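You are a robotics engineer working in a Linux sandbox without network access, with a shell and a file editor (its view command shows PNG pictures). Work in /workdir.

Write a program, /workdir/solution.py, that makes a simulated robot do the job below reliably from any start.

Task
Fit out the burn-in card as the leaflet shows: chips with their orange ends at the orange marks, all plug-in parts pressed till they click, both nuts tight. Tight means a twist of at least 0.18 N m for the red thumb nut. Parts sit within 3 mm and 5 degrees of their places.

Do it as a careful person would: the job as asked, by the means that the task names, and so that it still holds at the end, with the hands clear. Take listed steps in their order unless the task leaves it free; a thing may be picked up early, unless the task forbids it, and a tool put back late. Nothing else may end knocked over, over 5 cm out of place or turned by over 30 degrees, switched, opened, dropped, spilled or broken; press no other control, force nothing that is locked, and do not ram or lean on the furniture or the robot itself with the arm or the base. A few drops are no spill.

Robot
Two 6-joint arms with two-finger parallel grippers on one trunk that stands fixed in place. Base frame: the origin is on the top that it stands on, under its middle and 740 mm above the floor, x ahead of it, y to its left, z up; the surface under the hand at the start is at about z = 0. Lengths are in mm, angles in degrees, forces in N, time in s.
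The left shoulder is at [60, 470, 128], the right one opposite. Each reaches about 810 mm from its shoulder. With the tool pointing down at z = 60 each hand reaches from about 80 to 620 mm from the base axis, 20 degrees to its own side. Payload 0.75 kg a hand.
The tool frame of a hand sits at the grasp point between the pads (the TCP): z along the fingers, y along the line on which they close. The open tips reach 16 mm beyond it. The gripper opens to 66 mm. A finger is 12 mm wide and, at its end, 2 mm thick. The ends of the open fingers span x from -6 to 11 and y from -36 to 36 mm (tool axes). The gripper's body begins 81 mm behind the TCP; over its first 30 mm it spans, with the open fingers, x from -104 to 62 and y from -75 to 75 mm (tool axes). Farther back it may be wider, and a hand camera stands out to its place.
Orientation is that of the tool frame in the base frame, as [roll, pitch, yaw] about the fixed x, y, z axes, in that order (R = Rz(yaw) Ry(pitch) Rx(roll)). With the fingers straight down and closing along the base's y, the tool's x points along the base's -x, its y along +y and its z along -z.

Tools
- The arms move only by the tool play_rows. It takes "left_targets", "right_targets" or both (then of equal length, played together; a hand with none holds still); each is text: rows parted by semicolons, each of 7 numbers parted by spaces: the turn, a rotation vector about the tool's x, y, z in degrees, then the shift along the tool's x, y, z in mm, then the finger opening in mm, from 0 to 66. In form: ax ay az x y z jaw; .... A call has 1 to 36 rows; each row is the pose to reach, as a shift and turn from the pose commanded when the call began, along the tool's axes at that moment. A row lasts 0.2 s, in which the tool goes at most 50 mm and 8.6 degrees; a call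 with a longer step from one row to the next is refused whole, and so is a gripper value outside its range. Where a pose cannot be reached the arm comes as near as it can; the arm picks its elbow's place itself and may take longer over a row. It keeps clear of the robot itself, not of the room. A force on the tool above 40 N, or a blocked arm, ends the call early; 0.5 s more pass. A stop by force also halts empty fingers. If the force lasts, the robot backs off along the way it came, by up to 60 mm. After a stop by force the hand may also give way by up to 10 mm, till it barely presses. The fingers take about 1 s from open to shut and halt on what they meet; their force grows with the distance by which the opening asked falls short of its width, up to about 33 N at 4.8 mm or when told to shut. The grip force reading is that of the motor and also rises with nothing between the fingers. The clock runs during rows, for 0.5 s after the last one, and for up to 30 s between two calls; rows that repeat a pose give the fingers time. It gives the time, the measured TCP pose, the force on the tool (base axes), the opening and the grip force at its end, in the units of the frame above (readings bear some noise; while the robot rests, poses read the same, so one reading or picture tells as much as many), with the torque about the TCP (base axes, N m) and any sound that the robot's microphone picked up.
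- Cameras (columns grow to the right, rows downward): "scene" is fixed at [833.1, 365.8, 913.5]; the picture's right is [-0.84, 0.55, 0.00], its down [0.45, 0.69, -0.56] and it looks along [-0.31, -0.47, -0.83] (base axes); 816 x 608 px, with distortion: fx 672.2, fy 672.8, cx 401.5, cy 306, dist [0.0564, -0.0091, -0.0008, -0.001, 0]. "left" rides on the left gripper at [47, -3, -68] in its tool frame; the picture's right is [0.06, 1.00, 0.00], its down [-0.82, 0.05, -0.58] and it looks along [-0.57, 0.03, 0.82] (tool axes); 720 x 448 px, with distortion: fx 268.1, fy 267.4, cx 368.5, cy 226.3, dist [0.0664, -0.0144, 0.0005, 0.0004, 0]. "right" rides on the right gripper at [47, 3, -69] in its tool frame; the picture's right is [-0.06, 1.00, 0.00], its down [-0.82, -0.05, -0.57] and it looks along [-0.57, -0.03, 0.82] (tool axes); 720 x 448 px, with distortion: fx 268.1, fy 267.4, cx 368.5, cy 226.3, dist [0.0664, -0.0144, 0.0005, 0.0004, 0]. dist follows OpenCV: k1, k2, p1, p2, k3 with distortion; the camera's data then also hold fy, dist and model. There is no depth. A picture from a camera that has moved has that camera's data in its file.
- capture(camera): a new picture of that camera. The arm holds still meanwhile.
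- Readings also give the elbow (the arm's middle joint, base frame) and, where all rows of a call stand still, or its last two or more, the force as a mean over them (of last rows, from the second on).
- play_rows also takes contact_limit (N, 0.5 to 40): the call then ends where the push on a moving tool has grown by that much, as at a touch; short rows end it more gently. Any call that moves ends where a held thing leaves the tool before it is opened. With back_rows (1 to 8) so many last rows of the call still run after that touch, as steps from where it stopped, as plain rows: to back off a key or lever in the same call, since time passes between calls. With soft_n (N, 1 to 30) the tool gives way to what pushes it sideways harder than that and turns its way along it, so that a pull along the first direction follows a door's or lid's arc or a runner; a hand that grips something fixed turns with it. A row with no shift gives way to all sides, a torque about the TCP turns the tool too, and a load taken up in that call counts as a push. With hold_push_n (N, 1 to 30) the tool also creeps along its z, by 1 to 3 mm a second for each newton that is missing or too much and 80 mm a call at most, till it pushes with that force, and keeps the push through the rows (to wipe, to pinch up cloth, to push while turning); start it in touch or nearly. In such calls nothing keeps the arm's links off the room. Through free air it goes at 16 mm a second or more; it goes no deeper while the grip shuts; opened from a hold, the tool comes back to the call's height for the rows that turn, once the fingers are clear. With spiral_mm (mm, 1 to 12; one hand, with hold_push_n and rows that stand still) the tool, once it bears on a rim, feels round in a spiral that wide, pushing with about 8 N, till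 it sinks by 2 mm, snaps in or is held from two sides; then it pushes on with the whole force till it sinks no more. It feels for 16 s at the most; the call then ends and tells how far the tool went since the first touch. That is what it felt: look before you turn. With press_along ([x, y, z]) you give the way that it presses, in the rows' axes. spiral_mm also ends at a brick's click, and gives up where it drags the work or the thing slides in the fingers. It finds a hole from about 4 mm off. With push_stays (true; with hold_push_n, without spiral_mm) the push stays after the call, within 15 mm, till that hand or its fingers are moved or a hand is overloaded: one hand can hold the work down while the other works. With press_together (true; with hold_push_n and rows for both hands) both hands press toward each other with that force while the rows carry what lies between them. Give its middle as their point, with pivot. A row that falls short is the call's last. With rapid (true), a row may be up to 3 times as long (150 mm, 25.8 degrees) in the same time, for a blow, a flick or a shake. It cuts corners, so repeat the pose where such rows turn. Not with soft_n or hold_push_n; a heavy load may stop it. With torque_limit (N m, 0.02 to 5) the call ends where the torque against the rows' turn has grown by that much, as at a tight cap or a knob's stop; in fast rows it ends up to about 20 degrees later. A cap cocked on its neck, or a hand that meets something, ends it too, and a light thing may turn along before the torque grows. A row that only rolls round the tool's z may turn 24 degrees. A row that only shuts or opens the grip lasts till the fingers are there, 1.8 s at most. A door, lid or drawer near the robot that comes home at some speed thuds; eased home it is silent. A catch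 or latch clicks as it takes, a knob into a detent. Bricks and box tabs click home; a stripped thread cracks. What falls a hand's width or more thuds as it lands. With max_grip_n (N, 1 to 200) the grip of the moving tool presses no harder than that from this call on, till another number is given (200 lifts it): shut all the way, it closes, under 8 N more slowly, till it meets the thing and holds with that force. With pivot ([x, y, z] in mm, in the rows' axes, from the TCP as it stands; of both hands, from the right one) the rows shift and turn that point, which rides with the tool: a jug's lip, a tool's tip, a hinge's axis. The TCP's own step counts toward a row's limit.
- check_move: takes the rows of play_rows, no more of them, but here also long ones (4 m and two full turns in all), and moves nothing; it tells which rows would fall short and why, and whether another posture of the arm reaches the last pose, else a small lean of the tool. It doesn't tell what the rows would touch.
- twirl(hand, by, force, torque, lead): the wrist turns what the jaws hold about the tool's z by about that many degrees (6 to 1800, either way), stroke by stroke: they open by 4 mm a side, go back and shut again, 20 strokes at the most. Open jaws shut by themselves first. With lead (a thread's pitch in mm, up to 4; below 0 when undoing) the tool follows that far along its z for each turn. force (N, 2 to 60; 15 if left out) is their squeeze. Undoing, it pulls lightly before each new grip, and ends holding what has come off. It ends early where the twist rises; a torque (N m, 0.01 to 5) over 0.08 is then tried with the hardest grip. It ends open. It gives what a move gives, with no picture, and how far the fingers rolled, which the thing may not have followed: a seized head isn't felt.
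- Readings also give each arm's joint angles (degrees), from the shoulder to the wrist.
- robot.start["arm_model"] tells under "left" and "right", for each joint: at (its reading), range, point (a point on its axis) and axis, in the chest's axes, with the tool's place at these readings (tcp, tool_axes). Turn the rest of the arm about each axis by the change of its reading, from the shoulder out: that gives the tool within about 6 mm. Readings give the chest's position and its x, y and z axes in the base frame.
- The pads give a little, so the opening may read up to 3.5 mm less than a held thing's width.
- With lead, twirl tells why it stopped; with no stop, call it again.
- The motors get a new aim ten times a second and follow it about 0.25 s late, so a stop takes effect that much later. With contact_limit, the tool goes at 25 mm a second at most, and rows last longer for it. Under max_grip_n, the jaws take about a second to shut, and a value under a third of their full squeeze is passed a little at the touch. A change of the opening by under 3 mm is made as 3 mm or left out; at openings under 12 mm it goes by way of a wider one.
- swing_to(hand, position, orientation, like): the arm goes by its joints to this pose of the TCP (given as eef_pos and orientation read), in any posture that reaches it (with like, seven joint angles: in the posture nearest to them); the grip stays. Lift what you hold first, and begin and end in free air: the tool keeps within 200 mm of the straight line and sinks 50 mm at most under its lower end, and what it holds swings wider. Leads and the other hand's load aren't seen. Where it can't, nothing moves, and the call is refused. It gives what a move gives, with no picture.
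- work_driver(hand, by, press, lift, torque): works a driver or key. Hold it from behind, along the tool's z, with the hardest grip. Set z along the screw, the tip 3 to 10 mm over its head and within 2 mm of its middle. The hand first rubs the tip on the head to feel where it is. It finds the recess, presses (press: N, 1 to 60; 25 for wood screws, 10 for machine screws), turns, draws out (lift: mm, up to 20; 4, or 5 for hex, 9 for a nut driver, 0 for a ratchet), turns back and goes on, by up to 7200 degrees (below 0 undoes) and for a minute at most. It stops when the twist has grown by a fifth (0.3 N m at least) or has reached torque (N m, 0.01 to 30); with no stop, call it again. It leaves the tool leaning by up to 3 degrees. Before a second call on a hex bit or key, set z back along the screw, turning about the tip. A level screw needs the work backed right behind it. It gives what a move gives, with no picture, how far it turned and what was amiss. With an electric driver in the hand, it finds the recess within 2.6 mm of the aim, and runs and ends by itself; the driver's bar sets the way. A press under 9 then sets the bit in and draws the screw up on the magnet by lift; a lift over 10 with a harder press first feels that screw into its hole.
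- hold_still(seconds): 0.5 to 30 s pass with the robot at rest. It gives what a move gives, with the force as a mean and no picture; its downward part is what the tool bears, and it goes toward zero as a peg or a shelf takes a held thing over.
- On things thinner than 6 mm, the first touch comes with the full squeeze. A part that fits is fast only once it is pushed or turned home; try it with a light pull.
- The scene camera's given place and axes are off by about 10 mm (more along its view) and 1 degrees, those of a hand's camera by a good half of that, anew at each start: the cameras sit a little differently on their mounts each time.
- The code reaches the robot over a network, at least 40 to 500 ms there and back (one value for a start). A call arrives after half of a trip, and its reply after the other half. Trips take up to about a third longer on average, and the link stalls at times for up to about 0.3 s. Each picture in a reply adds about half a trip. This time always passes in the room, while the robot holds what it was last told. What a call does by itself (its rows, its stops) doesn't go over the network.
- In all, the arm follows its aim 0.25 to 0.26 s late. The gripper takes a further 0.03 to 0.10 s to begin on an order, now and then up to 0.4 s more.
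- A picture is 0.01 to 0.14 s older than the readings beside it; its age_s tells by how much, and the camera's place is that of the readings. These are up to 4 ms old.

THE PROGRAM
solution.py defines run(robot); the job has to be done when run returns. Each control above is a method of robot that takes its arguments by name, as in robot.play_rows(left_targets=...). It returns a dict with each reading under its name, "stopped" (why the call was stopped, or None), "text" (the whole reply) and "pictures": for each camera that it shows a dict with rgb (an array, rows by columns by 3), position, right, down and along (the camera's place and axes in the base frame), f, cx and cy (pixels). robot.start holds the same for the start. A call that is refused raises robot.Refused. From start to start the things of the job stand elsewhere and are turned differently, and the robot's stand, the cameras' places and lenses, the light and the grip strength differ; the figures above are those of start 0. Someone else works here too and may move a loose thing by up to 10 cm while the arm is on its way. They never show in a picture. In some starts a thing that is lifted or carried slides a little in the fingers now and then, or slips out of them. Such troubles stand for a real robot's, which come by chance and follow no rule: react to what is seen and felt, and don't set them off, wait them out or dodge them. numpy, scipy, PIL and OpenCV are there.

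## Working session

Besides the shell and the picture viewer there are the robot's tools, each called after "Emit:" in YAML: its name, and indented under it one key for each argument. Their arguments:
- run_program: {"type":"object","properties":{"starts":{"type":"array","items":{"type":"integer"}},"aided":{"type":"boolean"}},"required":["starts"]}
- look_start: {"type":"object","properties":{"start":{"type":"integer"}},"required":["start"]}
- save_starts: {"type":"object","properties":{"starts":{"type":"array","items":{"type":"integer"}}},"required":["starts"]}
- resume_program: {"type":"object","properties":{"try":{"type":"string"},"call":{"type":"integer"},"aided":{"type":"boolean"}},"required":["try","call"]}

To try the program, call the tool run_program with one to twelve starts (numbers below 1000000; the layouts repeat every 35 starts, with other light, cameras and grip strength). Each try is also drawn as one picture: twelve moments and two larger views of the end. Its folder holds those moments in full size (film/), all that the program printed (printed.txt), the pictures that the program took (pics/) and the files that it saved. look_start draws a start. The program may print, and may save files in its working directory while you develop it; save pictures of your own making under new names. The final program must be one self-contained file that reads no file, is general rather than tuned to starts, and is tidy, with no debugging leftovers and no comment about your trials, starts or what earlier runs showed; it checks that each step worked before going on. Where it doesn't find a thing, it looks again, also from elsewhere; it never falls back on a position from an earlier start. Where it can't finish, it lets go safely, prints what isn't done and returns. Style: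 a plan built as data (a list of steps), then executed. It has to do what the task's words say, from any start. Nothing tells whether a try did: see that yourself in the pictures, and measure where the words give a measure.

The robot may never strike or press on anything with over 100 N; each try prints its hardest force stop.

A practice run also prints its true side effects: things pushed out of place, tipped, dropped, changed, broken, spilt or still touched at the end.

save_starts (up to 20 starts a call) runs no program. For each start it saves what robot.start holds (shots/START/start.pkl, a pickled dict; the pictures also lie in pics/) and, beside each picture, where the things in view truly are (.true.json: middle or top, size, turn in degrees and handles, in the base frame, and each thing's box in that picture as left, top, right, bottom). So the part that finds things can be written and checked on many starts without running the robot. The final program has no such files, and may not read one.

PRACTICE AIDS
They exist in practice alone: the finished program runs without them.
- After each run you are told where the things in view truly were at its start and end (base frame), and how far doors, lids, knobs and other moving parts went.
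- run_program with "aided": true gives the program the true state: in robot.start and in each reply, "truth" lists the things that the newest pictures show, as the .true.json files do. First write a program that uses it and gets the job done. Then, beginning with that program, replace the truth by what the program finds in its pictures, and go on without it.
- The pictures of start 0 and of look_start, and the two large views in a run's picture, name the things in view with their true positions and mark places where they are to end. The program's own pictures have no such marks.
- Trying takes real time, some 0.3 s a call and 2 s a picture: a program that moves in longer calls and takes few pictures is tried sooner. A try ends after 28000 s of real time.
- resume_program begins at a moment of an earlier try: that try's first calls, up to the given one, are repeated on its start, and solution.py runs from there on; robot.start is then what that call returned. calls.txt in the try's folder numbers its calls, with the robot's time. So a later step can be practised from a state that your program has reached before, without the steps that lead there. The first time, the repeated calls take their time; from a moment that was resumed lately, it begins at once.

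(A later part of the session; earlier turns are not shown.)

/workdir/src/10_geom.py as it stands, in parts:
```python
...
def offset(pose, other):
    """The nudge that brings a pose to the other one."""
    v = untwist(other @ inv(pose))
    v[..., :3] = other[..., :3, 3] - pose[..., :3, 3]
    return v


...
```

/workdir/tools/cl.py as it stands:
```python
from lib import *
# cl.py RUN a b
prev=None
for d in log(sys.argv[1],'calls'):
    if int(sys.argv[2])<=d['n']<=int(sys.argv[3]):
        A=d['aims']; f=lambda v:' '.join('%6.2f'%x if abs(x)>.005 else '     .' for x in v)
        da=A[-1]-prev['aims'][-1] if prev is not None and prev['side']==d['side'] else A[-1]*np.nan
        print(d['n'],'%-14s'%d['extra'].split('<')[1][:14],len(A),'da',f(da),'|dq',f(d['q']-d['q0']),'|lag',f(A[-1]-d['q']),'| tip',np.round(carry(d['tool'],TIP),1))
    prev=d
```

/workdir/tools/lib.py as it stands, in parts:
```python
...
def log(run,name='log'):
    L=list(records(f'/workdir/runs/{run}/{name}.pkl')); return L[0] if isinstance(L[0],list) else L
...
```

```bash
cd /workdir; sed -n '/^1786 /,/^2030 /p' runs/022_start2/trace.txt | grep -v -E "TEXT|refit|label" | cut -c1-170 | head -90
```

```text
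1786 3414s == white load module at R3
1794 3434s move white load module [ 223.5 -303.4    8.8] z [-0.3  0.9  0. ] right w28 [-0. -6.  0.] 0>0 c3.1 [ 376.  -284.    16.8]
1809 3468s   note what=pick error=[ 0.9  1.5 -0.3  0.8 -0.7 -0.3] depth=15.0
1813 3474s   hold [-0.1  0.2  0.8  0.1 -0.7  0.1] [-0.1  0.2  0.7  0.1 -0.8  0. ] [(41, 45), (41, 45)]
1821 3488s   down error=[ 1.4  0.8 -0.2  0.2  0.3 -0.2] left=-0.2
1826 3494s move white load module [ 377.7 -282.9   16.8] z [0.5 0.9 0. ] right w28 [0. 3. 0.] 60>30 c2.0 final
1843 3528s   note what=pick error=[-0.2  0.6  0.8  0.3 -0.2 -0.1] depth=10.1
1847 3535s   hold [ 0.9  0.2 -0.1  0.2  0.3 -0.1] [ 3.3  0.2  1.   0.1 12.   0. ] [(23, 24), (37, 38)]
1847 3535s   card [ 0.8  0.9 -0.5 -0.4 -0.3 -0.3] 68 100
1851 3540s   hold [-0.2 -0.   0.1  0.1  0.4  0.4] [-0.2 -0.   0.1  0.1  0.4  0.4] [(38, 38), (38, 38)]
1851 3540s   card [ 0.9  0.9 -0.4  0.   0.  -0.3] 58 88
1859 3554s   line hop=(0, 0) error=[ 1.3 -0.5  2.6  0.  -0.  -0.1]
1862 3559s   touch below=1.1 error=[ 0.2  0.9 -1.1  0.4  0.5  0.1]
1864 3561s   hold [-0.1  0.  -0.  -0.1  0.3  0.2] [-0.2 -0.   0.1 -0.1  0.4  0.1] [(35, 38), (35, 38)]
1864 3561s   touch below=1.2 corner=0.9 error=[ 0.1  0.9 -1.2  0.5  0.7  0.5] clicked=False
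1865 3564s   press force=14 strayed=[-0.2 -0.1 -0.1] read=[-6.6 -6.  16.9] clicked=False
1866 3565s   press force=18 strayed=[-0.2 -0.1 -0.2] read=[ 3.7  5.8 23.4] clicked=False
1867 3567s   press force=21 strayed=[-0.4 -0.1 -0.2] read=[-7.  -6.4 20.9] clicked=False
1868 3569s   press force=24 strayed=[-0.5 -0.3 -0.3] read=[ 5.9  6.9 30.9] clicked=False
1868 3569s   note what=pressed left=6.1 clicked=False
1874 3577s   hold [-0.2 -0.  -0.  -0.   0.   0.4] [-0.2 -0.  -0.  -0.   0.   0.4] [(38, 38), (38, 38)]
1874 3577s   card [ 0.8  0.9 -0.2  0.1 -0.1 -0.1] 65 89
1885 3595s   line hop=(0, 0) error=[-0.7  0.4  0.9  0.1  0.   0.1]
1888 3601s   touch below=1.2 error=[ 0.6 -0.7 -1.2 -0.3 -0.2  0.1]
1890 3603s   hold [ 0.   0.1 -0.3 -0.1  0.3  0.1] [ 0.   0.1 -0.3 -0.1  0.4  0.1] [(35, 38), (35, 38)]
1890 3603s   touch below=1.4 corner=1.0 error=[ 0.4 -0.7 -1.4 -0.2  0.2  0.1] clicked=False
1891 3605s   press force=14 strayed=[-0.   0.  -0.1] read=[-6.2 -5.6 17.3] clicked=False
1892 3607s   press force=18 strayed=[-0.1  0.1 -0.3] read=[ 1.9  2.5 23.6] clicked=False
1893 3609s   press force=21 strayed=[-0.1  0.2 -0.4] read=[10.5 11.2 31.3] clicked=False
1894 3610s   press force=24 strayed=[-0.1  0.2 -0.4] read=[-8.1 -8.6 25.2] clicked=False
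1894 3610s   note what=pressed left=5.9 clicked=False
1902 3622s   hold [-0.  -0.  -0.2 -0.  -0.   0.2] [-0.1 -0.  -0.2 -0.   0.   0.3] [(37, 38), (38, 38)]
1902 3622s   card [ 0.8  1.  -0.2  0.1 -0.2 -0.1] 67 89
1912 3638s   line hop=(1, 0) error=[ 0.2  0.3  1.2 -0.5 -0.3  0.3]
1915 3644s   touch below=1.2 error=[-0.1  1.  -1.2 -0.2  0.   0.2]
1917 3646s   hold [ 0.  -0.1 -0.2 -0.1  0.3 -0.1] [ 0.  -0.1 -0.2 -0.1  0.3 -0.1] [(36, 38), (36, 38)]
1917 3646s   touch below=1.3 corner=1.2 error=[-0.1  1.1 -1.3  0.   0.4  0.3] clicked=False
1918 3648s   press force=14 strayed=[-0.   0.1 -0.1] read=[ 5.5  7.5 21.9] clicked=False
1919 3650s   press force=18 strayed=[-0.1  0.1 -0.2] read=[-8.8 -8.7 19.9] clicked=False
1920 3652s   press force=21 strayed=[-0.1  0.1 -0.2] read=[-3.7 -2.9 24.5] clicked=False
1921 3654s   press force=24 strayed=[-0.2  0.4 -0.5] read=[ 9.2  9.6 33.1] clicked=False
1921 3654s   note what=pressed left=5.7 clicked=False
1929 3665s   hold [ 0.3  0.2 -0.7  0.   0.   0.2] [ 0.1  0.1 -0.4 -0.   0.2  0.2] [(35, 38), (36, 38)]
1929 3665s   card [ 0.6  1.1  0.2  0.1 -0.1 -0.1] 72 91
1937 3678s   line hop=(-1, 0) error=[ 0.1  0.1  0.1  0.1 -0.2  0.3]
1940 3684s   touch below=1.6 error=[ 0.2 -0.4 -1.6 -0.2  0.1  0.2]
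1942 3685s   hold [ 0.  -0.1 -0.1 -0.1  0.3  0.1] [ 0.  -0.1 -0.1 -0.1  0.3  0.1] [(35, 38), (35, 38)]
1942 3685s   touch below=1.8 corner=2.2 error=[ 0.2 -0.4 -1.8  0.1  0.4 -0.1] clicked=False
1943 3688s   press force=14 strayed=[-0.1 -0.  -0.1] read=[-6.7 -7.  17.2] clicked=False
1944 3690s   press force=18 strayed=[-0.2  0.  -0.1] read=[-6.8 -5.6 21.6] clicked=False
1945 3691s   press force=21 strayed=[-0.1  0.4 -0.1] read=[ 7.7 10.1 31.2] clicked=False
1946 3693s   press force=24 strayed=[-0.1  0.5 -0.2] read=[ 3.2  5.6 29.7] clicked=False
1946 3693s   note what=pressed left=4.9 clicked=False
1952 3710s   card [ 0.6  0.1 -0.4 -0.1  0.  -0.1] 129 155
1963 3729s   note what=tamp left=-4.7 lean=10.1
1965 3733s MISHAP the white load module does not click into R3
1965 3733s == recover
2027 3877s == white load module at R3
2031 3884s move white load module [456.9  24.6  39.7] z [0.  0.9 0.4] left w28 [-0. -3.  2.] 34>30 c1.0 final
2050 3918s   note what=pick error=[ 0.3 -0.3 -0.5 -0.3 -0.4 -0.3] depth=18.6
2054 3927s   hold [ 0.4  0.  -0.6  0.1  0.  -0.1] [ 1.3  0.1  0.2  0.2  5.5 -0.6] [(21, 24), (37, 38)]
2054 3927s   card [-0.2  0.1 -0.1 -0.  -0.  -0.1] 84 97
2058 3933s   hold [-0.2 -0.   0.1  0.  -0.2 -0.1] [-0.2 -0.   0.   0.  -0.2 -0.1] [(37, 38), (37, 38)]
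2058 3933s   card [ 0.3  0.3 -0.3 -0.1  0.  -0.1] 68 87
2063 3941s   line hop=(0, 0) error=[-0.3  0.6 -0.6  0.4 -0.4  0.2]
2065 3945s   touch below=0.7 error=[-0.6  0.5 -0.7  0.3 -0.1  0.4]
2067 3947s   hold [-0.1 -0.   0.   0.  -0.1  0. ] [-0.1 -0.  -0.   0.  -0.1 -0. ] [(36, 38), (37, 38)]
2067 3947s   touch below=0.6 corner=0.4 error=[-0.7  0.6 -0.6 -0.  -0.  -0. ] clicked=False
2071 3952s   hold [-0.1 -0.   0.   0.   0.1 -0. ] [ -2.4   0.1  -1.7  -0.1 -14.    0.3] [(36, 38), (36, 38)]
2071 3952s   card [ 0.2  0.2 -0.7  0.   0.1 -0. ] 67 89
2080 3967s   line hop=(0, 0) error=[-0.4 -1.5  1.2 -0.4 -0.3 -0.3]
2082 3970s   touch below=-0.0 error=[-0.2 -1.9  0.  -0.5 -0.3 -0.2]
2084 3972s   hold [-0.2 -0.   0.  -0.  -0.3 -0. ] [-0.2 -0.   0.1 -0.  -0.3 -0. ] [(37, 38), (37, 38)]
2084 3972s   touch below=1.2 corner=1.2 error=[-0.  -2.  -1.2 -0.6 -0.1 -0.2] clicked=False
2085 3975s   press force=14 strayed=[-0.2 -0.2 -1. ] read=[-3.6  4.2 18.6] clicked=False
2086 3976s   press force=18 strayed=[-0.2 -0.  -1.4] read=[ 1.4 -1.5 22.5] clicked=False
2087 3978s   press force=21 strayed=[-0.1  0.1 -1.5] read=[-2.3  1.5 25.3] clicked=False
2088 3980s   press force=24 strayed=[-0.1  0.2 -1.8] read=[ 0.6 -0.3 28.7] clicked=False
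2088 3980s   note what=pressed left=4.2 clicked=False
2094 3996s   card [ 0.6 -0.  -0.3 -0.1  0.1 -0.1] 124 152
2103 4012s   note what=tamp left=0.0 lean=10.0
2104 4013s   press force=12 strayed=[ 0.   0.2 -0.3] read=[ 1.  -2.1 17.3] clicked=False
2105 4015s   press force=17 strayed=[ 0.   0.4 -0.4] read=[  6.8 -10.9  26.9] clicked=False
2106 4017s   press force=21 strayed=[-0.9  2.4 -3.2] read=[ 2.8 -2.9 27.1] clicked=True
2108 4021s == blue load module at R4
2115 4039s move blue load module [ 364.  -375.    16.8] z [-0.2  1.  -0. ] right w28 [ 0. -3.  6.] 45>45 c2.1 final
2132 4072s   note what=pick error=[-0.3 -0.5 -1.   0.4  1.1  0.6] depth=15.3
2136 4080s   hold [ 0.3  0.3 -0.3 -0.1 -0.9  0.4] [ 0.3  0.3 -0.3 -0.1 -1.3  0.5] [(30, 38), (38, 45)]
2136 4080s   card [ 0.4  1.4 -1.1  0.2 -0.2 -0.3] 47 62
2139 4083s   hold [ 0.3  0.3 -0.2 -0.2 -0.4  0.5] [ 0.3  0.3 -0.2 -0.1  0.9  0.7] [(35, 38), (37, 38)]
```

```bash
cd /workdir/tools; python hv.py 022_start2 1851,1864,1890,1917,2067,2084 3 240 60 500 300 2.2
```

```text
1851 [-0.2  -0.04  0.09  0.05  0.36  0.44] [-0.22 -0.05  0.14  0.07  0.42  0.44] [(38, 38), (38, 38)] [] [458.36  19.45  48.64]
1864 [-0.12  0.01 -0.02 -0.05  0.28  0.19] [-0.17 -0.03  0.1  -0.07  0.35  0.13] [(35, 38), (35, 38)] [] [457.66  21.19  44.77]
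1890 [ 0.03  0.06 -0.28 -0.08  0.33  0.13] [ 0.02  0.06 -0.27 -0.08  0.35  0.13] [(35, 38), (35, 38)] [] [457.64  19.86  45.  ]
1917 [ 0.04 -0.05 -0.2  -0.08  0.29 -0.08] [ 0.03 -0.06 -0.18 -0.08  0.31 -0.09] [(36, 38), (36, 38)] [] [456.96  20.67  44.81]
2067 [-0.1  -0.02  0.    0.03 -0.07  0.02] [-0.09 -0.02 -0.01  0.03 -0.09 -0.  ] [(36, 38), (37, 38)] [] [455.89  20.47  45.38]
2084 [-0.21 -0.01  0.03 -0.01 -0.27 -0.04] [-0.23 -0.01  0.05 -0.   -0.25 -0.05] [(37, 38), (37, 38)] [] [456.49  18.05  44.25]
```

View /workdir/view/a.png

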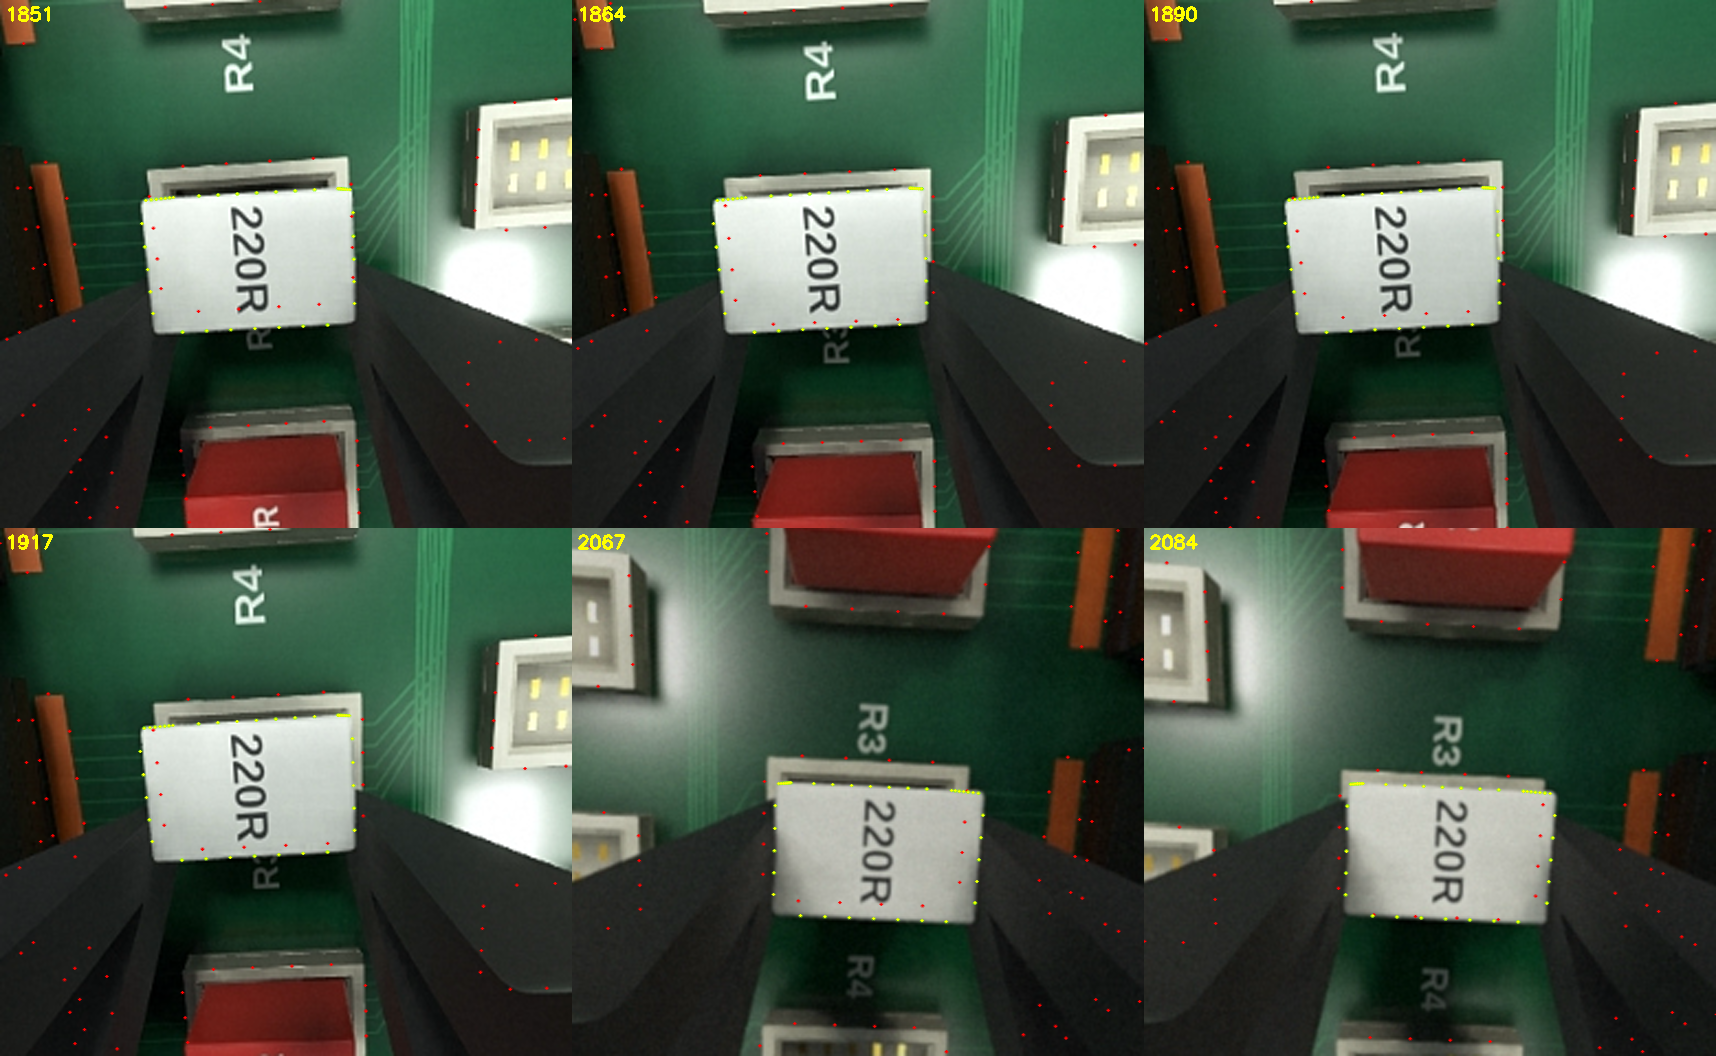

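```bash
cd /workdir/tools; cat > slides.py <<'E'
from lib import *
for run in sys.argv[1:]:
    A=log(run); prev=None
    for d in A:
        if d.get('tag')=='note' and d.get('what')=='pick': first=True; last='pick'
        if d.get('tag') in('touch','press','line'): last=d['tag']
        if d.get('tag')=='hold' and d['kind']!='clamp bar':
            (h,hs),(s,ss)=d['hits']
            if s>1.2*h+3 and s/max(ss,1)>.45: print(run[1:],d['n'],d['kind'][:9],last,offset(d['was'],d['slid'])[[0,2,4]].round(1),d['hits'])
E
python slides.py $(cd ../runs; ls -d 021_* 022_*); grep -h "left the tool" ../runs/0[12]*/trace.txt | grep -c STOP; grep "left the tool" ../runs/0[12]*/trace.txt | grep STOP | cut -c1-110
```

```text
21_start0 971 red load  pick [ 2.2 -0.3 10.4] [(24, 24), (35, 38)]
21_start0 989 red load  touch [ -3.1  -0.6 -13.6] [(28, 38), (37, 38)]
21_start0 1127 blue load pick [-0.4 -0.3 -0.5] [(21, 24), (36, 38)]
21_start0 1130 blue load pick [ 0.  -0.1  0.1] [(21, 24), (36, 38)]
21_start0 1339 relay pick [ 3.   0.9 13.8] [(28, 28), (38, 44)]
21_start2 89 chip pick [-0.2  2.   4.5] [(41, 71), (62, 71)]
21_start2 390 heat sink touch [ -4.4   1.9 -10.4] [(24, 40), (33, 58)]
21_start2 428 heat sink touch [-8.6 11.8  0.3] [(30, 58), (42, 58)]
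21_start2 1526 yellow lo pick [-1.5  3.6  8.1] [(28, 43), (38, 43)]
21_start5 1070 yellow lo pick [-0.7 -0.7 -3.7] [(24, 24), (38, 38)]
21_start5 1197 white loa pick [ 1.3  0.7 11.2] [(23, 28), (33, 38)]
21_start5 1535 relay pick [-1.3  2.   6.8] [(24, 44), (32, 44)]
21_start7 1165 white loa pick [-0.3  1.8  7.8] [(27, 28), (36, 38)]
21_start7 1285 blue load touch [-0.6  0.4 -0.1] [(27, 38), (36, 38)]
21_start7 1532 relay pick [ 0.2 -1.6 -4.9] [(23, 28), (34, 44)]
22_start0 1253 white loa touch [-0.2  0.3 -0.7] [(31, 45), (41, 45)]
22_start0 1385 fuse hold touch [ 0.3 -0.9 -1.7] [(26, 38), (35, 38)]
22_start0 1478 relay pick [ 3.4  0.8 13.3] [(24, 28), (41, 46)]
22_start11 1033 thumb nut pick [-0.9  1.9  5.7] [(16, 40), (27, 52)]
22_start2 1642 yellow lo pick [-1.1  1.2 -7.6] [(25, 28), (34, 38)]
22_start2 1847 white loa pick [ 3.3  1.  12. ] [(23, 24), (37, 38)]
22_start2 2054 white loa pick [1.3 0.2 5.5] [(21, 24), (37, 38)]
22_start2 2385 fuse hold pick [ 0.7  3.2 -1.7] [(13, 38), (34, 38)]
22_start8 175 chip touch [-0.3  0.2 -4.3] [(51, 71), (66, 71)]
12
../runs/013_start2/trace.txt:383 690s STOP play_rows stopped in row 13 (right hand): the held thing left the t
../runs/013_start6/trace.txt:344 621s STOP play_rows stopped in row 6 (right hand): the held thing left the to
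../runs/013_start6/trace.txt:774 1314s STOP play_rows stopped in row 6 (left hand): the held thing left the to
../runs/017_start0/trace.txt:1031 1903s STOP play_rows stopped in row 4 (right hand): the held thing left the 
../runs/019_start0/trace.txt:1070 1970s STOP play_rows stopped in row 4 (right hand): the held thing left the 
../runs/019_start0/trace.txt:1318 2306s STOP play_rows stopped in row 2 (right hand): the held thing left the 
../runs/021_start2/trace.txt:299 560s STOP play_rows stopped in row 7 (right hand): the held thing left the to
../runs/021_start7/trace.txt:714 1390s STOP play_rows stopped in row 10 (left hand): the held thing left the t
../runs/022_start0/trace.txt:703 1314s STOP play_rows stopped in row 8 (right hand): the held thing left the t
../runs/022_start0/trace.txt:897 1596s STOP play_rows stopped in row 2 (right hand): the held thing left the t
../runs/022_start0/trace.txt:898 1598s STOP play_rows stopped in row 4 (right hand): the held thing left the t
../runs/022_start2/trace.txt:165 358s STOP play_rows stopped in row 13 (right hand): the held thing left the t
```

```bash
cd /workdir; sed -n '/^2304 /,/^2460 /p' runs/022_start2/trace.txt | grep -v -E "TEXT|refit|label" | cut -c1-170 | tail -22; sed -n '/^634 /,/^720 /p' runs/022_start2/trace.txt | grep -v -E "TEXT|refit|label" | cut -c1-170 | tail -32;  cd tools; python cl.py 022_start2 2425 2450 | cut -c1-200
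```

```text
2347 4476s   note what=pick error=[ 1.1 -0.9 -1.1 -0.7 -0.7  0.1] depth=9.9
2351 4485s   hold [-0.5  0.1 -0.8 -0.1 -0.7 -0.1] [-1.3  0.5  2.  -0.1  5.6 -0.3] [(26, 32), (28, 32)]
2359 4499s   down error=[ 0.1 -0.2  0.5 -0.3  0.2 -0.1] left=0.6
2364 4506s move fuse holder [549.2 225.4  21. ] z [-0.  0.  1.] left w24 [-0.  0. -3.] 0>0 c1.5 [327.  35.  13.]
2381 4536s   note what=pick error=[ 0.8 -0.3 -1.2 -0.5 -0.1  0.5] depth=15.9
2385 4544s   hold [ 0.1  0.2 -0.4  0.2  0.8 -0. ] [ 0.7  0.   3.2 -0.3 -1.7  0.2] [(13, 38), (34, 38)]
2394 4560s   down error=[1.3 0.3 0.5 0.1 0.1 0.4] left=0.5
2399 4566s move fuse holder [328.1  35.3  13. ] z [ 0. -0.  1.] right w24 [-0.  0. -3.] 0>0 c0.4 final
2413 4595s   note what=pick error=[ 0.6  0.3 -1.3  0.2 -0.1 -0.1] depth=15.9
2417 4604s   hold [ 0.5  0.2 -1.2 -0.   0.1  0.2] [ 0.5  0.2 -1.2 -0.   0.1  0.2] [(34, 38), (34, 38)]
2417 4604s   card [ 1.3  0.5 -0.  -0.1 -0.2 -0.1] 75 102
2426 4618s   hold [ 0.5  0.2 -1.2 -0.1  0.   0.2] [ 0.5  0.2 -1.2 -0.1  0.   0.2] [(34, 38), (34, 38)]
2426 4618s   card [ 1.1  0.3 -0.1 -0.1  0.1  0. ] 50 83
2433 4628s   hold [ 0.6  0.2 -1.5 -0.  -0.   0.2] [ 0.7  0.3 -1.6 -0.  -0.3  0.1] [(35, 38), (36, 38)]
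2433 4628s   card [ 1.2  0.6 -0.2 -0.1 -0.1 -0. ] 65 96
2441 4641s   hold [ 0.5  0.2 -1.2  0.1  0.   0.2] [ 0.6  0.2 -1.4  0.2 -0.3  0. ] [(33, 38), (35, 38)]
2441 4641s   card [ 1.3  0.3 -0.2 -0.1 -0.1 -0. ] 54 88
2450 4656s MISHAP the fuse holder does not line up with its place
2454 4661s   hold [ 0.6  0.2 -1.4 -0.1  0.2  0.3] [ 0.6  0.2 -1.4 -0.1  0.2  0.3] [(35, 38), (35, 38)]
2456 4664s   hold [ 0.5  0.2 -1.3  0.1 -0.2 -0. ] [ 0.5  0.2 -1.3  0.1 -0.3 -0.1] [(36, 38), (35, 38)]
2463 4677s   down error=[ 0.   0.3 -0.4  0.1 -0.4 -0. ] left=-0.4
2467 4687s == end
2299 4381s   note what=tamp left=0.5 lean=0.3
2300 4383s   press force=12 strayed=[ 0.7  0.1 -0.5] read=[-7.8 -7.2 17.7] clicked=False
2301 4385s   press force=17 strayed=[ 1.2  0.  -0.8] read=[-9.8 -8.  20.8] clicked=False
2302 4387s   press force=21 strayed=[ 0.3 -0.  -3. ] read=[ 6.7  6.4 31.3] clicked=True
2304 4391s == fuse holder at F2
2311 4408s move fuse holder [598.7 284.3  14.3] z [ 0.1 -1.  -0. ] left w26 [0. 3. 0.] 0>0 c5.0 [413.  303.   14.3]
2322 4431s   note what=pick error=[ 0.4 -0.3  0.2  0.1 -0.2 -0.1] depth=9.4
2326 4437s   hold [-0.8  0.2  0.8  0.1  1.5 -0.3] [-0.7  0.2  0.8  0.1  1.7 -0.4] [(39, 39), (39, 39)]
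2331 4446s   down error=[-0.  -0.7 -0.   0.1  0.1  0.2] left=-0.0
2336 4454s move fuse holder [413.3 302.2  14.3] z [ 0.9 -0.5  0. ] left w24 [ 0.  0. -3.] 45>45 c3.6 [549. 226.  21.]
2347 4476s   note what=pick error=[ 1.1 -0.9 -1.1 -0.7 -0.7  0.1] depth=9.9
2351 4485s   hold [-0.5  0.1 -0.8 -0.1 -0.7 -0.1] [-1.3  0.5  2.  -0.1  5.6 -0.3] [(26, 32), (28, 32)]
2359 4499s   down error=[ 0.1 -0.2  0.5 -0.3  0.2 -0.1] left=0.6
2364 4506s move fuse holder [549.2 225.4  21. ] z [-0.  0.  1.] left w24 [-0.  0. -3.] 0>0 c1.5 [327.  35.  13.]
2381 4536s   note what=pick error=[ 0.8 -0.3 -1.2 -0.5 -0.1  0.5] depth=15.9
2385 4544s   hold [ 0.1  0.2 -0.4  0.2  0.8 -0. ] [ 0.7  0.   3.2 -0.3 -1.7  0.2] [(13, 38), (34, 38)]
2394 4560s   down error=[1.3 0.3 0.5 0.1 0.1 0.4] left=0.5
2399 4566s move fuse holder [328.1  35.3  13. ] z [ 0. -0.  1.] right w24 [-0.  0. -3.] 0>0 c0.4 final
2413 4595s   note what=pick error=[ 0.6  0.3 -1.3  0.2 -0.1 -0.1] depth=15.9
2417 4604s   hold [ 0.5  0.2 -1.2 -0.   0.1  0.2] [ 0.5  0.2 -1.2 -0.   0.1  0.2] [(34, 38), (34, 38)]
2417 4604s   card [ 1.3  0.5 -0.  -0.1 -0.2 -0.1] 75 102
2426 4618s   hold [ 0.5  0.2 -1.2 -0.1  0.   0.2] [ 0.5  0.2 -1.2 -0.1  0.   0.2] [(34, 38), (34, 38)]
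2426 4618s   card [ 1.1  0.3 -0.1 -0.1  0.1  0. ] 50 83
2433 4628s   hold [ 0.6  0.2 -1.5 -0.  -0.   0.2] [ 0.7  0.3 -1.6 -0.  -0.3  0.1] [(35, 38), (36, 38)]
2433 4628s   card [ 1.2  0.6 -0.2 -0.1 -0.1 -0. ] 65 96
2441 4641s   hold [ 0.5  0.2 -1.2  0.1  0.   0.2] [ 0.6  0.2 -1.4  0.2 -0.3  0. ] [(33, 38), (35, 38)]
2441 4641s   card [ 1.3  0.3 -0.2 -0.1 -0.1 -0. ] 54 88
2450 4656s MISHAP the fuse holder does not line up with its place
2454 4661s   hold [ 0.6  0.2 -1.4 -0.1  0.2  0.3] [ 0.6  0.2 -1.4 -0.1  0.2  0.3] [(35, 38), (35, 38)]
2456 4664s   hold [ 0.5  0.2 -1.3  0.1 -0.2 -0. ] [ 0.5  0.2 -1.3  0.1 -0.3 -0.1] [(36, 38), (35, 38)]
2463 4677s   down error=[ 0.   0.3 -0.4  0.1 -0.4 -0. ] left=-0.4
2467 4687s == end
2425 step           2 da      .   2.32      .      .      .      . |dq  -0.04   0.08   0.75   0.01  -0.54  -0.02 |lag   0.24  -0.71  -0.72   0.08   0.03  -0.16 | tip [510.  -63.7  39.3]
2427 step           3 da      .  -2.87      .      .      .      . |dq   0.02  -0.78  -0.52  -0.06   0.31  -0.01 |lag   0.21  -2.79  -0.20   0.13  -0.28  -0.15 | tip [511.4 -62.3  49.9]
2428 step           2 da      .   2.67      .      .      .      . |dq   0.14   0.96  -0.90   0.02   0.34   0.04 |lag   0.07  -1.09   0.70   0.11  -0.62  -0.20 | tip [510.9 -60.7  45. ]
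2429 step           2 da      .   0.59      .      .      .      . |dq      .   0.43   0.34  -0.05  -0.37   0.02 |lag   0.07  -0.93   0.37   0.15  -0.24  -0.22 | tip [510.7 -61.2  38.9]
2430 step           3 da      .  -2.58      .      .      .      . |dq   0.02  -0.39  -0.40  -0.01   0.63      . |lag   0.06  -3.13   0.77   0.16  -0.87  -0.22 | tip [510.4 -61.3  44.9]
2431 step           2 da      .   2.61      .      .      .      . |dq   0.01   0.01   1.09   0.06  -1.14   0.03 |lag   0.04  -0.52  -0.32   0.10   0.26  -0.26 | tip [510.2 -60.9  39.1]
2432 step           3 da      .  -3.25      .      .      .      . |dq   0.02  -1.12  -0.36  -0.06   0.46  -0.02 |lag   0.02  -2.65   0.04   0.16  -0.20  -0.24 | tip [511.1 -60.1  52.3]
2434 drop_follow    2 da  -0.35  -0.42   1.06  -0.23  -0.46  -0.02 |dq  -0.31  -0.47   1.00      .  -0.64  -0.20 |lag  -0.02  -2.59   0.10  -0.07  -0.02  -0.05 | tip [512.7 -62.8  51.8]
2435 step           3 da      .   2.83      .      .      .      . |dq   0.07   1.14   0.18   0.08   0.06  -0.09 |lag  -0.09  -0.91  -0.08  -0.15  -0.08   0.04 | tip [510.2 -63.8  39.4]
2436 step           3 da      .  -2.34      .      .      .      . |dq   0.04  -0.89   0.21  -0.12  -0.22   0.11 |lag  -0.12  -2.36  -0.29  -0.03   0.14  -0.07 | tip [511.2 -63.   47.2]
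2437 step           2 da      .   1.97      .      .      .      . |dq  -0.03   0.42  -0.42   0.08   0.19  -0.13 |lag  -0.09  -0.80   0.13  -0.11  -0.05   0.05 | tip [511.5 -62.8  45.2]
2438 step           2 da      .   0.34      .      .      .      . |dq      .   0.44   0.12  -0.04  -0.04   0.02 |lag  -0.09  -0.90   0.01  -0.07  -0.01   0.04 | tip [510.9 -63.6  40.2]
2439 step           2 da      .  -2.05      .      .      .      . |dq      .  -0.20  -0.09   0.07   0.32  -0.11 |lag  -0.09  -2.75   0.09  -0.15  -0.34   0.15 | tip [510.3 -63.8  42.6]
2440 step           2 da      .  -0.29      .      .      .      . |dq   0.01  -0.22   0.03  -0.02   0.07   0.31 |lag  -0.10  -2.82   0.07  -0.13  -0.41  -0.16 | tip [510.2 -63.8  44.7]
2442 drop_follow    2 da   0.04  -0.37  -1.25  -0.12   0.72   0.17 |dq  -0.01  -0.48  -1.41  -0.29   0.70   0.04 |lag  -0.06  -2.71   0.23   0.03  -0.39  -0.03 | tip [513.4 -62.4  57. ]
2443 drop_follow    2 da   0.18   2.11   0.80   0.20  -0.29   0.03 |dq   0.02   0.85   0.21      .   0.17   0.05 |lag   0.11  -1.45   0.82   0.23  -0.85  -0.05 | tip [511.4 -64.   47.3]
2444 drop_follow    2 da   0.03  -2.02   0.25   0.02  -0.25  -0.02 |dq   0.01  -0.12  -0.21  -0.02      .   0.10 |lag   0.13  -3.36   1.28   0.27  -1.10  -0.17 | tip [512.1 -63.4  49.5]
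2445 step           2 da      .   3.18      .      .      .      . |dq   0.09   0.53   1.01   0.04  -0.82   0.13 |lag   0.04  -0.71   0.27   0.24  -0.28  -0.30 | tip [510.3 -63.7  38.9]
2446 step           3 da      .  -3.17      .      .      .      . |dq   0.04  -0.88  -0.52  -0.11   0.77   0.01 |lag  -0.01  -3.00   0.79   0.34  -1.05  -0.31 | tip [510.5 -63.4  50.4]
2447 step           3 da      .   2.92      .      .      .      . |dq      .   0.74   0.70   0.03  -0.89   0.04 |lag  -0.01  -0.83   0.08   0.31  -0.16  -0.35 | tip [510.1 -63.6  39.3]
2448 step           3 da      .  -2.86      .      .      .      . |dq   0.03  -0.74  -0.79  -0.04   0.68  -0.21 |lag  -0.04  -2.95   0.87   0.35  -0.85  -0.14 | tip [511.1 -62.4  50.8]
2449 step           3 da      .   2.91      .      .      .      . |dq  -0.02   0.49   0.97   0.25  -0.85   0.01 |lag  -0.01  -0.54  -0.10   0.10      .  -0.15 | tip [509.7 -62.8  40.8]
2450 step           2 da      .  -2.94      .      .      .      . |dq  -0.02  -0.97   0.09   0.03   0.25  -0.04 |lag      .  -2.51  -0.19   0.07  -0.25  -0.11 | tip [509.8 -62.8  50. ]
```

```bash
cd /workdir; awk '$1>=634 && $1<=790' runs/022_start2/trace.txt | grep -v -E "TEXT|label" | cut -c1-170 | tail -42; cd tools; python - <<'E'
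from lib import *
for d in log('022_start2'):
    if d['tag']=='view' and 690<=d['n']<=722: print(d['n'],d['who'],d['q'],[(t['centre'],t['tilt']) for t in d['truth'] if 'sink' in t['name'] and t['centre'][2]>40])
for d in log('022_start2','calls'):
    if d['n']==2440: print(d['q'])
E
```

```text
634 1332s   card [-0.2  0.1 -0.2  0.   0.1 -0. ] 142 156
634 1332s   off error=[-0.6 -0.2 -0.5 -1.1  0.   0.1]
634 1332s == heat sink at the top of U3
638 1340s   refit heat s n2 m0.79 tilt19 [ 633.7 -241.2   20.9] moved 1
638 1340s move heat sink [ 633.7 -241.1   21.4] z [ 0.3 -0.   0.9] right w35 [ 3. -0.  2.] 12>30 c1.6 [ 230.  -363.    14.2]
656 1372s   note what=pick error=[ 0.9  0.5 -0.2  0.4 -0.4 -0.1] depth=21.6
660 1381s   hold [-0.2  0.1  0.4 -0.4 -0.3  0. ] [ 0.1  0.3  1.4 -0.2 26.6 -0.3] [(38, 40), (40, 66)]
668 1396s   down error=[-1.5 -0.4 -2.2 -1.2  1.7 -0.3] left=-2.0
673 1403s   refit heat s n1 m0.97 tilt1 [ 228.3 -364.    12.5] moved 2
673 1403s move heat sink [ 228.3 -364.    14.2] z [-0. -0.  1.] right w44 [ 0.  0. -3.] 0>0 c0.3 final
689 1430s   note what=pick error=[-0.4  1.   0.2 -0.1  0.6 -0.5] depth=17.3
693 1438s   hold [ 0.1  0.1  0.3  0.5 -0.3 -0.4] [ 0.1  0.1  0.3  0.5 -0.4 -0.4] [(62, 68), (62, 68)]
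693 1438s   card [-0.1 -0.2 -0.5  0.  -0.  -0.1] 75 85
696 1442s   hold [ 0.1  0.1  0.3  0.4 -0.4 -0.4] [ 0.1  0.1  0.3  0.4 -0.4 -0.4] [(64, 68), (65, 68)]
696 1442s   card [-0.2  0.1 -0.1 -0.   0.1 -0.1] 66 76
705 1457s   line hop=(0, 0) error=[-0.7 -1.2 -2.8 -0.3  0.4 -0.1]
706 1459s   touch below=8.6 error=[-1.4 -2.3 -8.6 -0.9  0.6 -0.1]
707 1459s   hold [ 0.2  0.2  0.2  0.3 -0.4 -0.4] [ 0.2  0.2  0.2  0.3 -0.4 -0.4] [(60, 68), (61, 68)]
707 1459s   touch below=8.6 corner=7.9 error=[-1.4 -2.3 -8.6 -0.9  0.6 -0.1] clicked=False
707 1459s   note what=laid left=-2.8 error=[-1.4 -2.2 -3.3 -0.9  0.7 -0.1]
711 1464s   card [ 0.1  0.2 -0.4  0.1  0.1  0. ] 93 108
711 1464s   off error=[-1.  -1.7 -4.2 -0.1 -0.1 -0.9]
714 1474s   card [-0.8  0.5 -0.1 -0.1  0.2 -0.1] 179 209
714 1474s   off error=[-1.3  4.5 -1.5 -0.  -0.2  1.5]
716 1477s   card [-0.4  0.3 -0.2 -0.  -0.1  0.1] 155 193
716 1477s   off error=[-4.4  0.5 -1.5  0.   2.  -0.8]
716 1477s MISHAP the heat sink does not sit right
716 1477s == recover
778 1620s == heat sink at the top of U3
782 1629s   refit heat s n2 m0.69 tilt1 [394.8  15.8  43.2] moved 5
782 1629s move heat sink [394.8  15.7  43.2] z [ 0. -0.  1.] left w44 [ 0.  3. -3.] 0>0 c0.3 final
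693 line_up [ 58.24  49.76  38.24  -1.17  90.37 -27.98] [([369.0, -45.0, 48.0], 0), ([367.0, 4.0, 75.0], 0), ([370.0, -95.0, 48.0], 0)]
696 line_up [ 57.88  50.59  40.19  -1.    87.68 -27.68] [([369.0, -45.0, 48.0], 0), ([371.0, 4.0, 56.0], 0), ([370.0, -95.0, 48.0], 0)]
707 entries [ 57.9   51.98  39.68  -0.85  88.25 -27.68] [([369.0, -45.0, 48.0], 0), ([369.0, 3.0, 45.0], 1), ([370.0, -95.0, 48.0], 0)]
711 lay_on [ 57.85  53.02  31.32  -0.68  95.63 -27.72] [([369.0, -45.0, 48.0], 0), ([369.0, 3.0, 44.0], 0), ([370.0, -95.0, 48.0], 0)]
714 look_at [-36.01  40.    67.96 -46.25  78.73  -5.63] [([369.0, -45.0, 48.0], 0), ([369.0, 3.0, 44.0], 0), ([370.0, -95.0, 48.0], 0)]
716 look_at [-65.95  24.21  82.97  25.44  57.37 -56.44] [([369.0, -45.0, 48.0], 0), ([369.0, 3.0, 44.0], 0), ([370.0, -95.0, 48.0], 0)]
721 look_at [  59.75   44.36   31.2   -18.13   96.21 -110.01] [([369.0, -45.0, 48.0], 0), ([369.0, 3.0, 44.0], 0), ([370.0, -95.0, 48.0], 0)]
[  43.94   52.17   38.82   -1.24   87.22 -131.63]
```

```bash
cd /workdir; ls; wc -l src/*.py dev/*.py; cat build.sh
```

```text
__pycache__
build.sh
dev
drops.txt
pics
runs
shots
solution.py
src
src_bak012
start0
tools
view
    20 src/00_head.py
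    87 src/10_geom.py
    51 src/20_kin.py
   213 src/30_view.py
    48 src/40_card.py
   149 src/42_parts.py
    66 src/45_hand.py
    61 src/50_calibration.py
    59 src/55_space.py
   272 src/60_arm.py
   140 src/65_room.py
   182 src/68_finding.py
   132 src/70_planner.py
   189 src/80_bench.py
   201 src/82_looking.py
   197 src/85_handling.py
   149 src/87_fitting.py
   106 src/88_nuts.py
   124 src/90_plan.py
    33 dev/e1.py
    14 dev/e2.py
    13 dev/e3.py
    18 dev/e4.py
    36 dev/full.py
    11 dev/ikx.py
    63 dev/n1.py
    82 dev/spy.py
    30 dev/survey.py
  2746 total
#!/bin/bash
cd /workdir
cat src/[0-9]*.py > solution.py
if [ -n "$1" ]; then cat dev/spy.py >> solution.py; for f in "$@"; do cat dev/$f.py >> solution.py; done; fi
python -m py_compile solution.py && wc -l solution.py
python tools/lint.py
```

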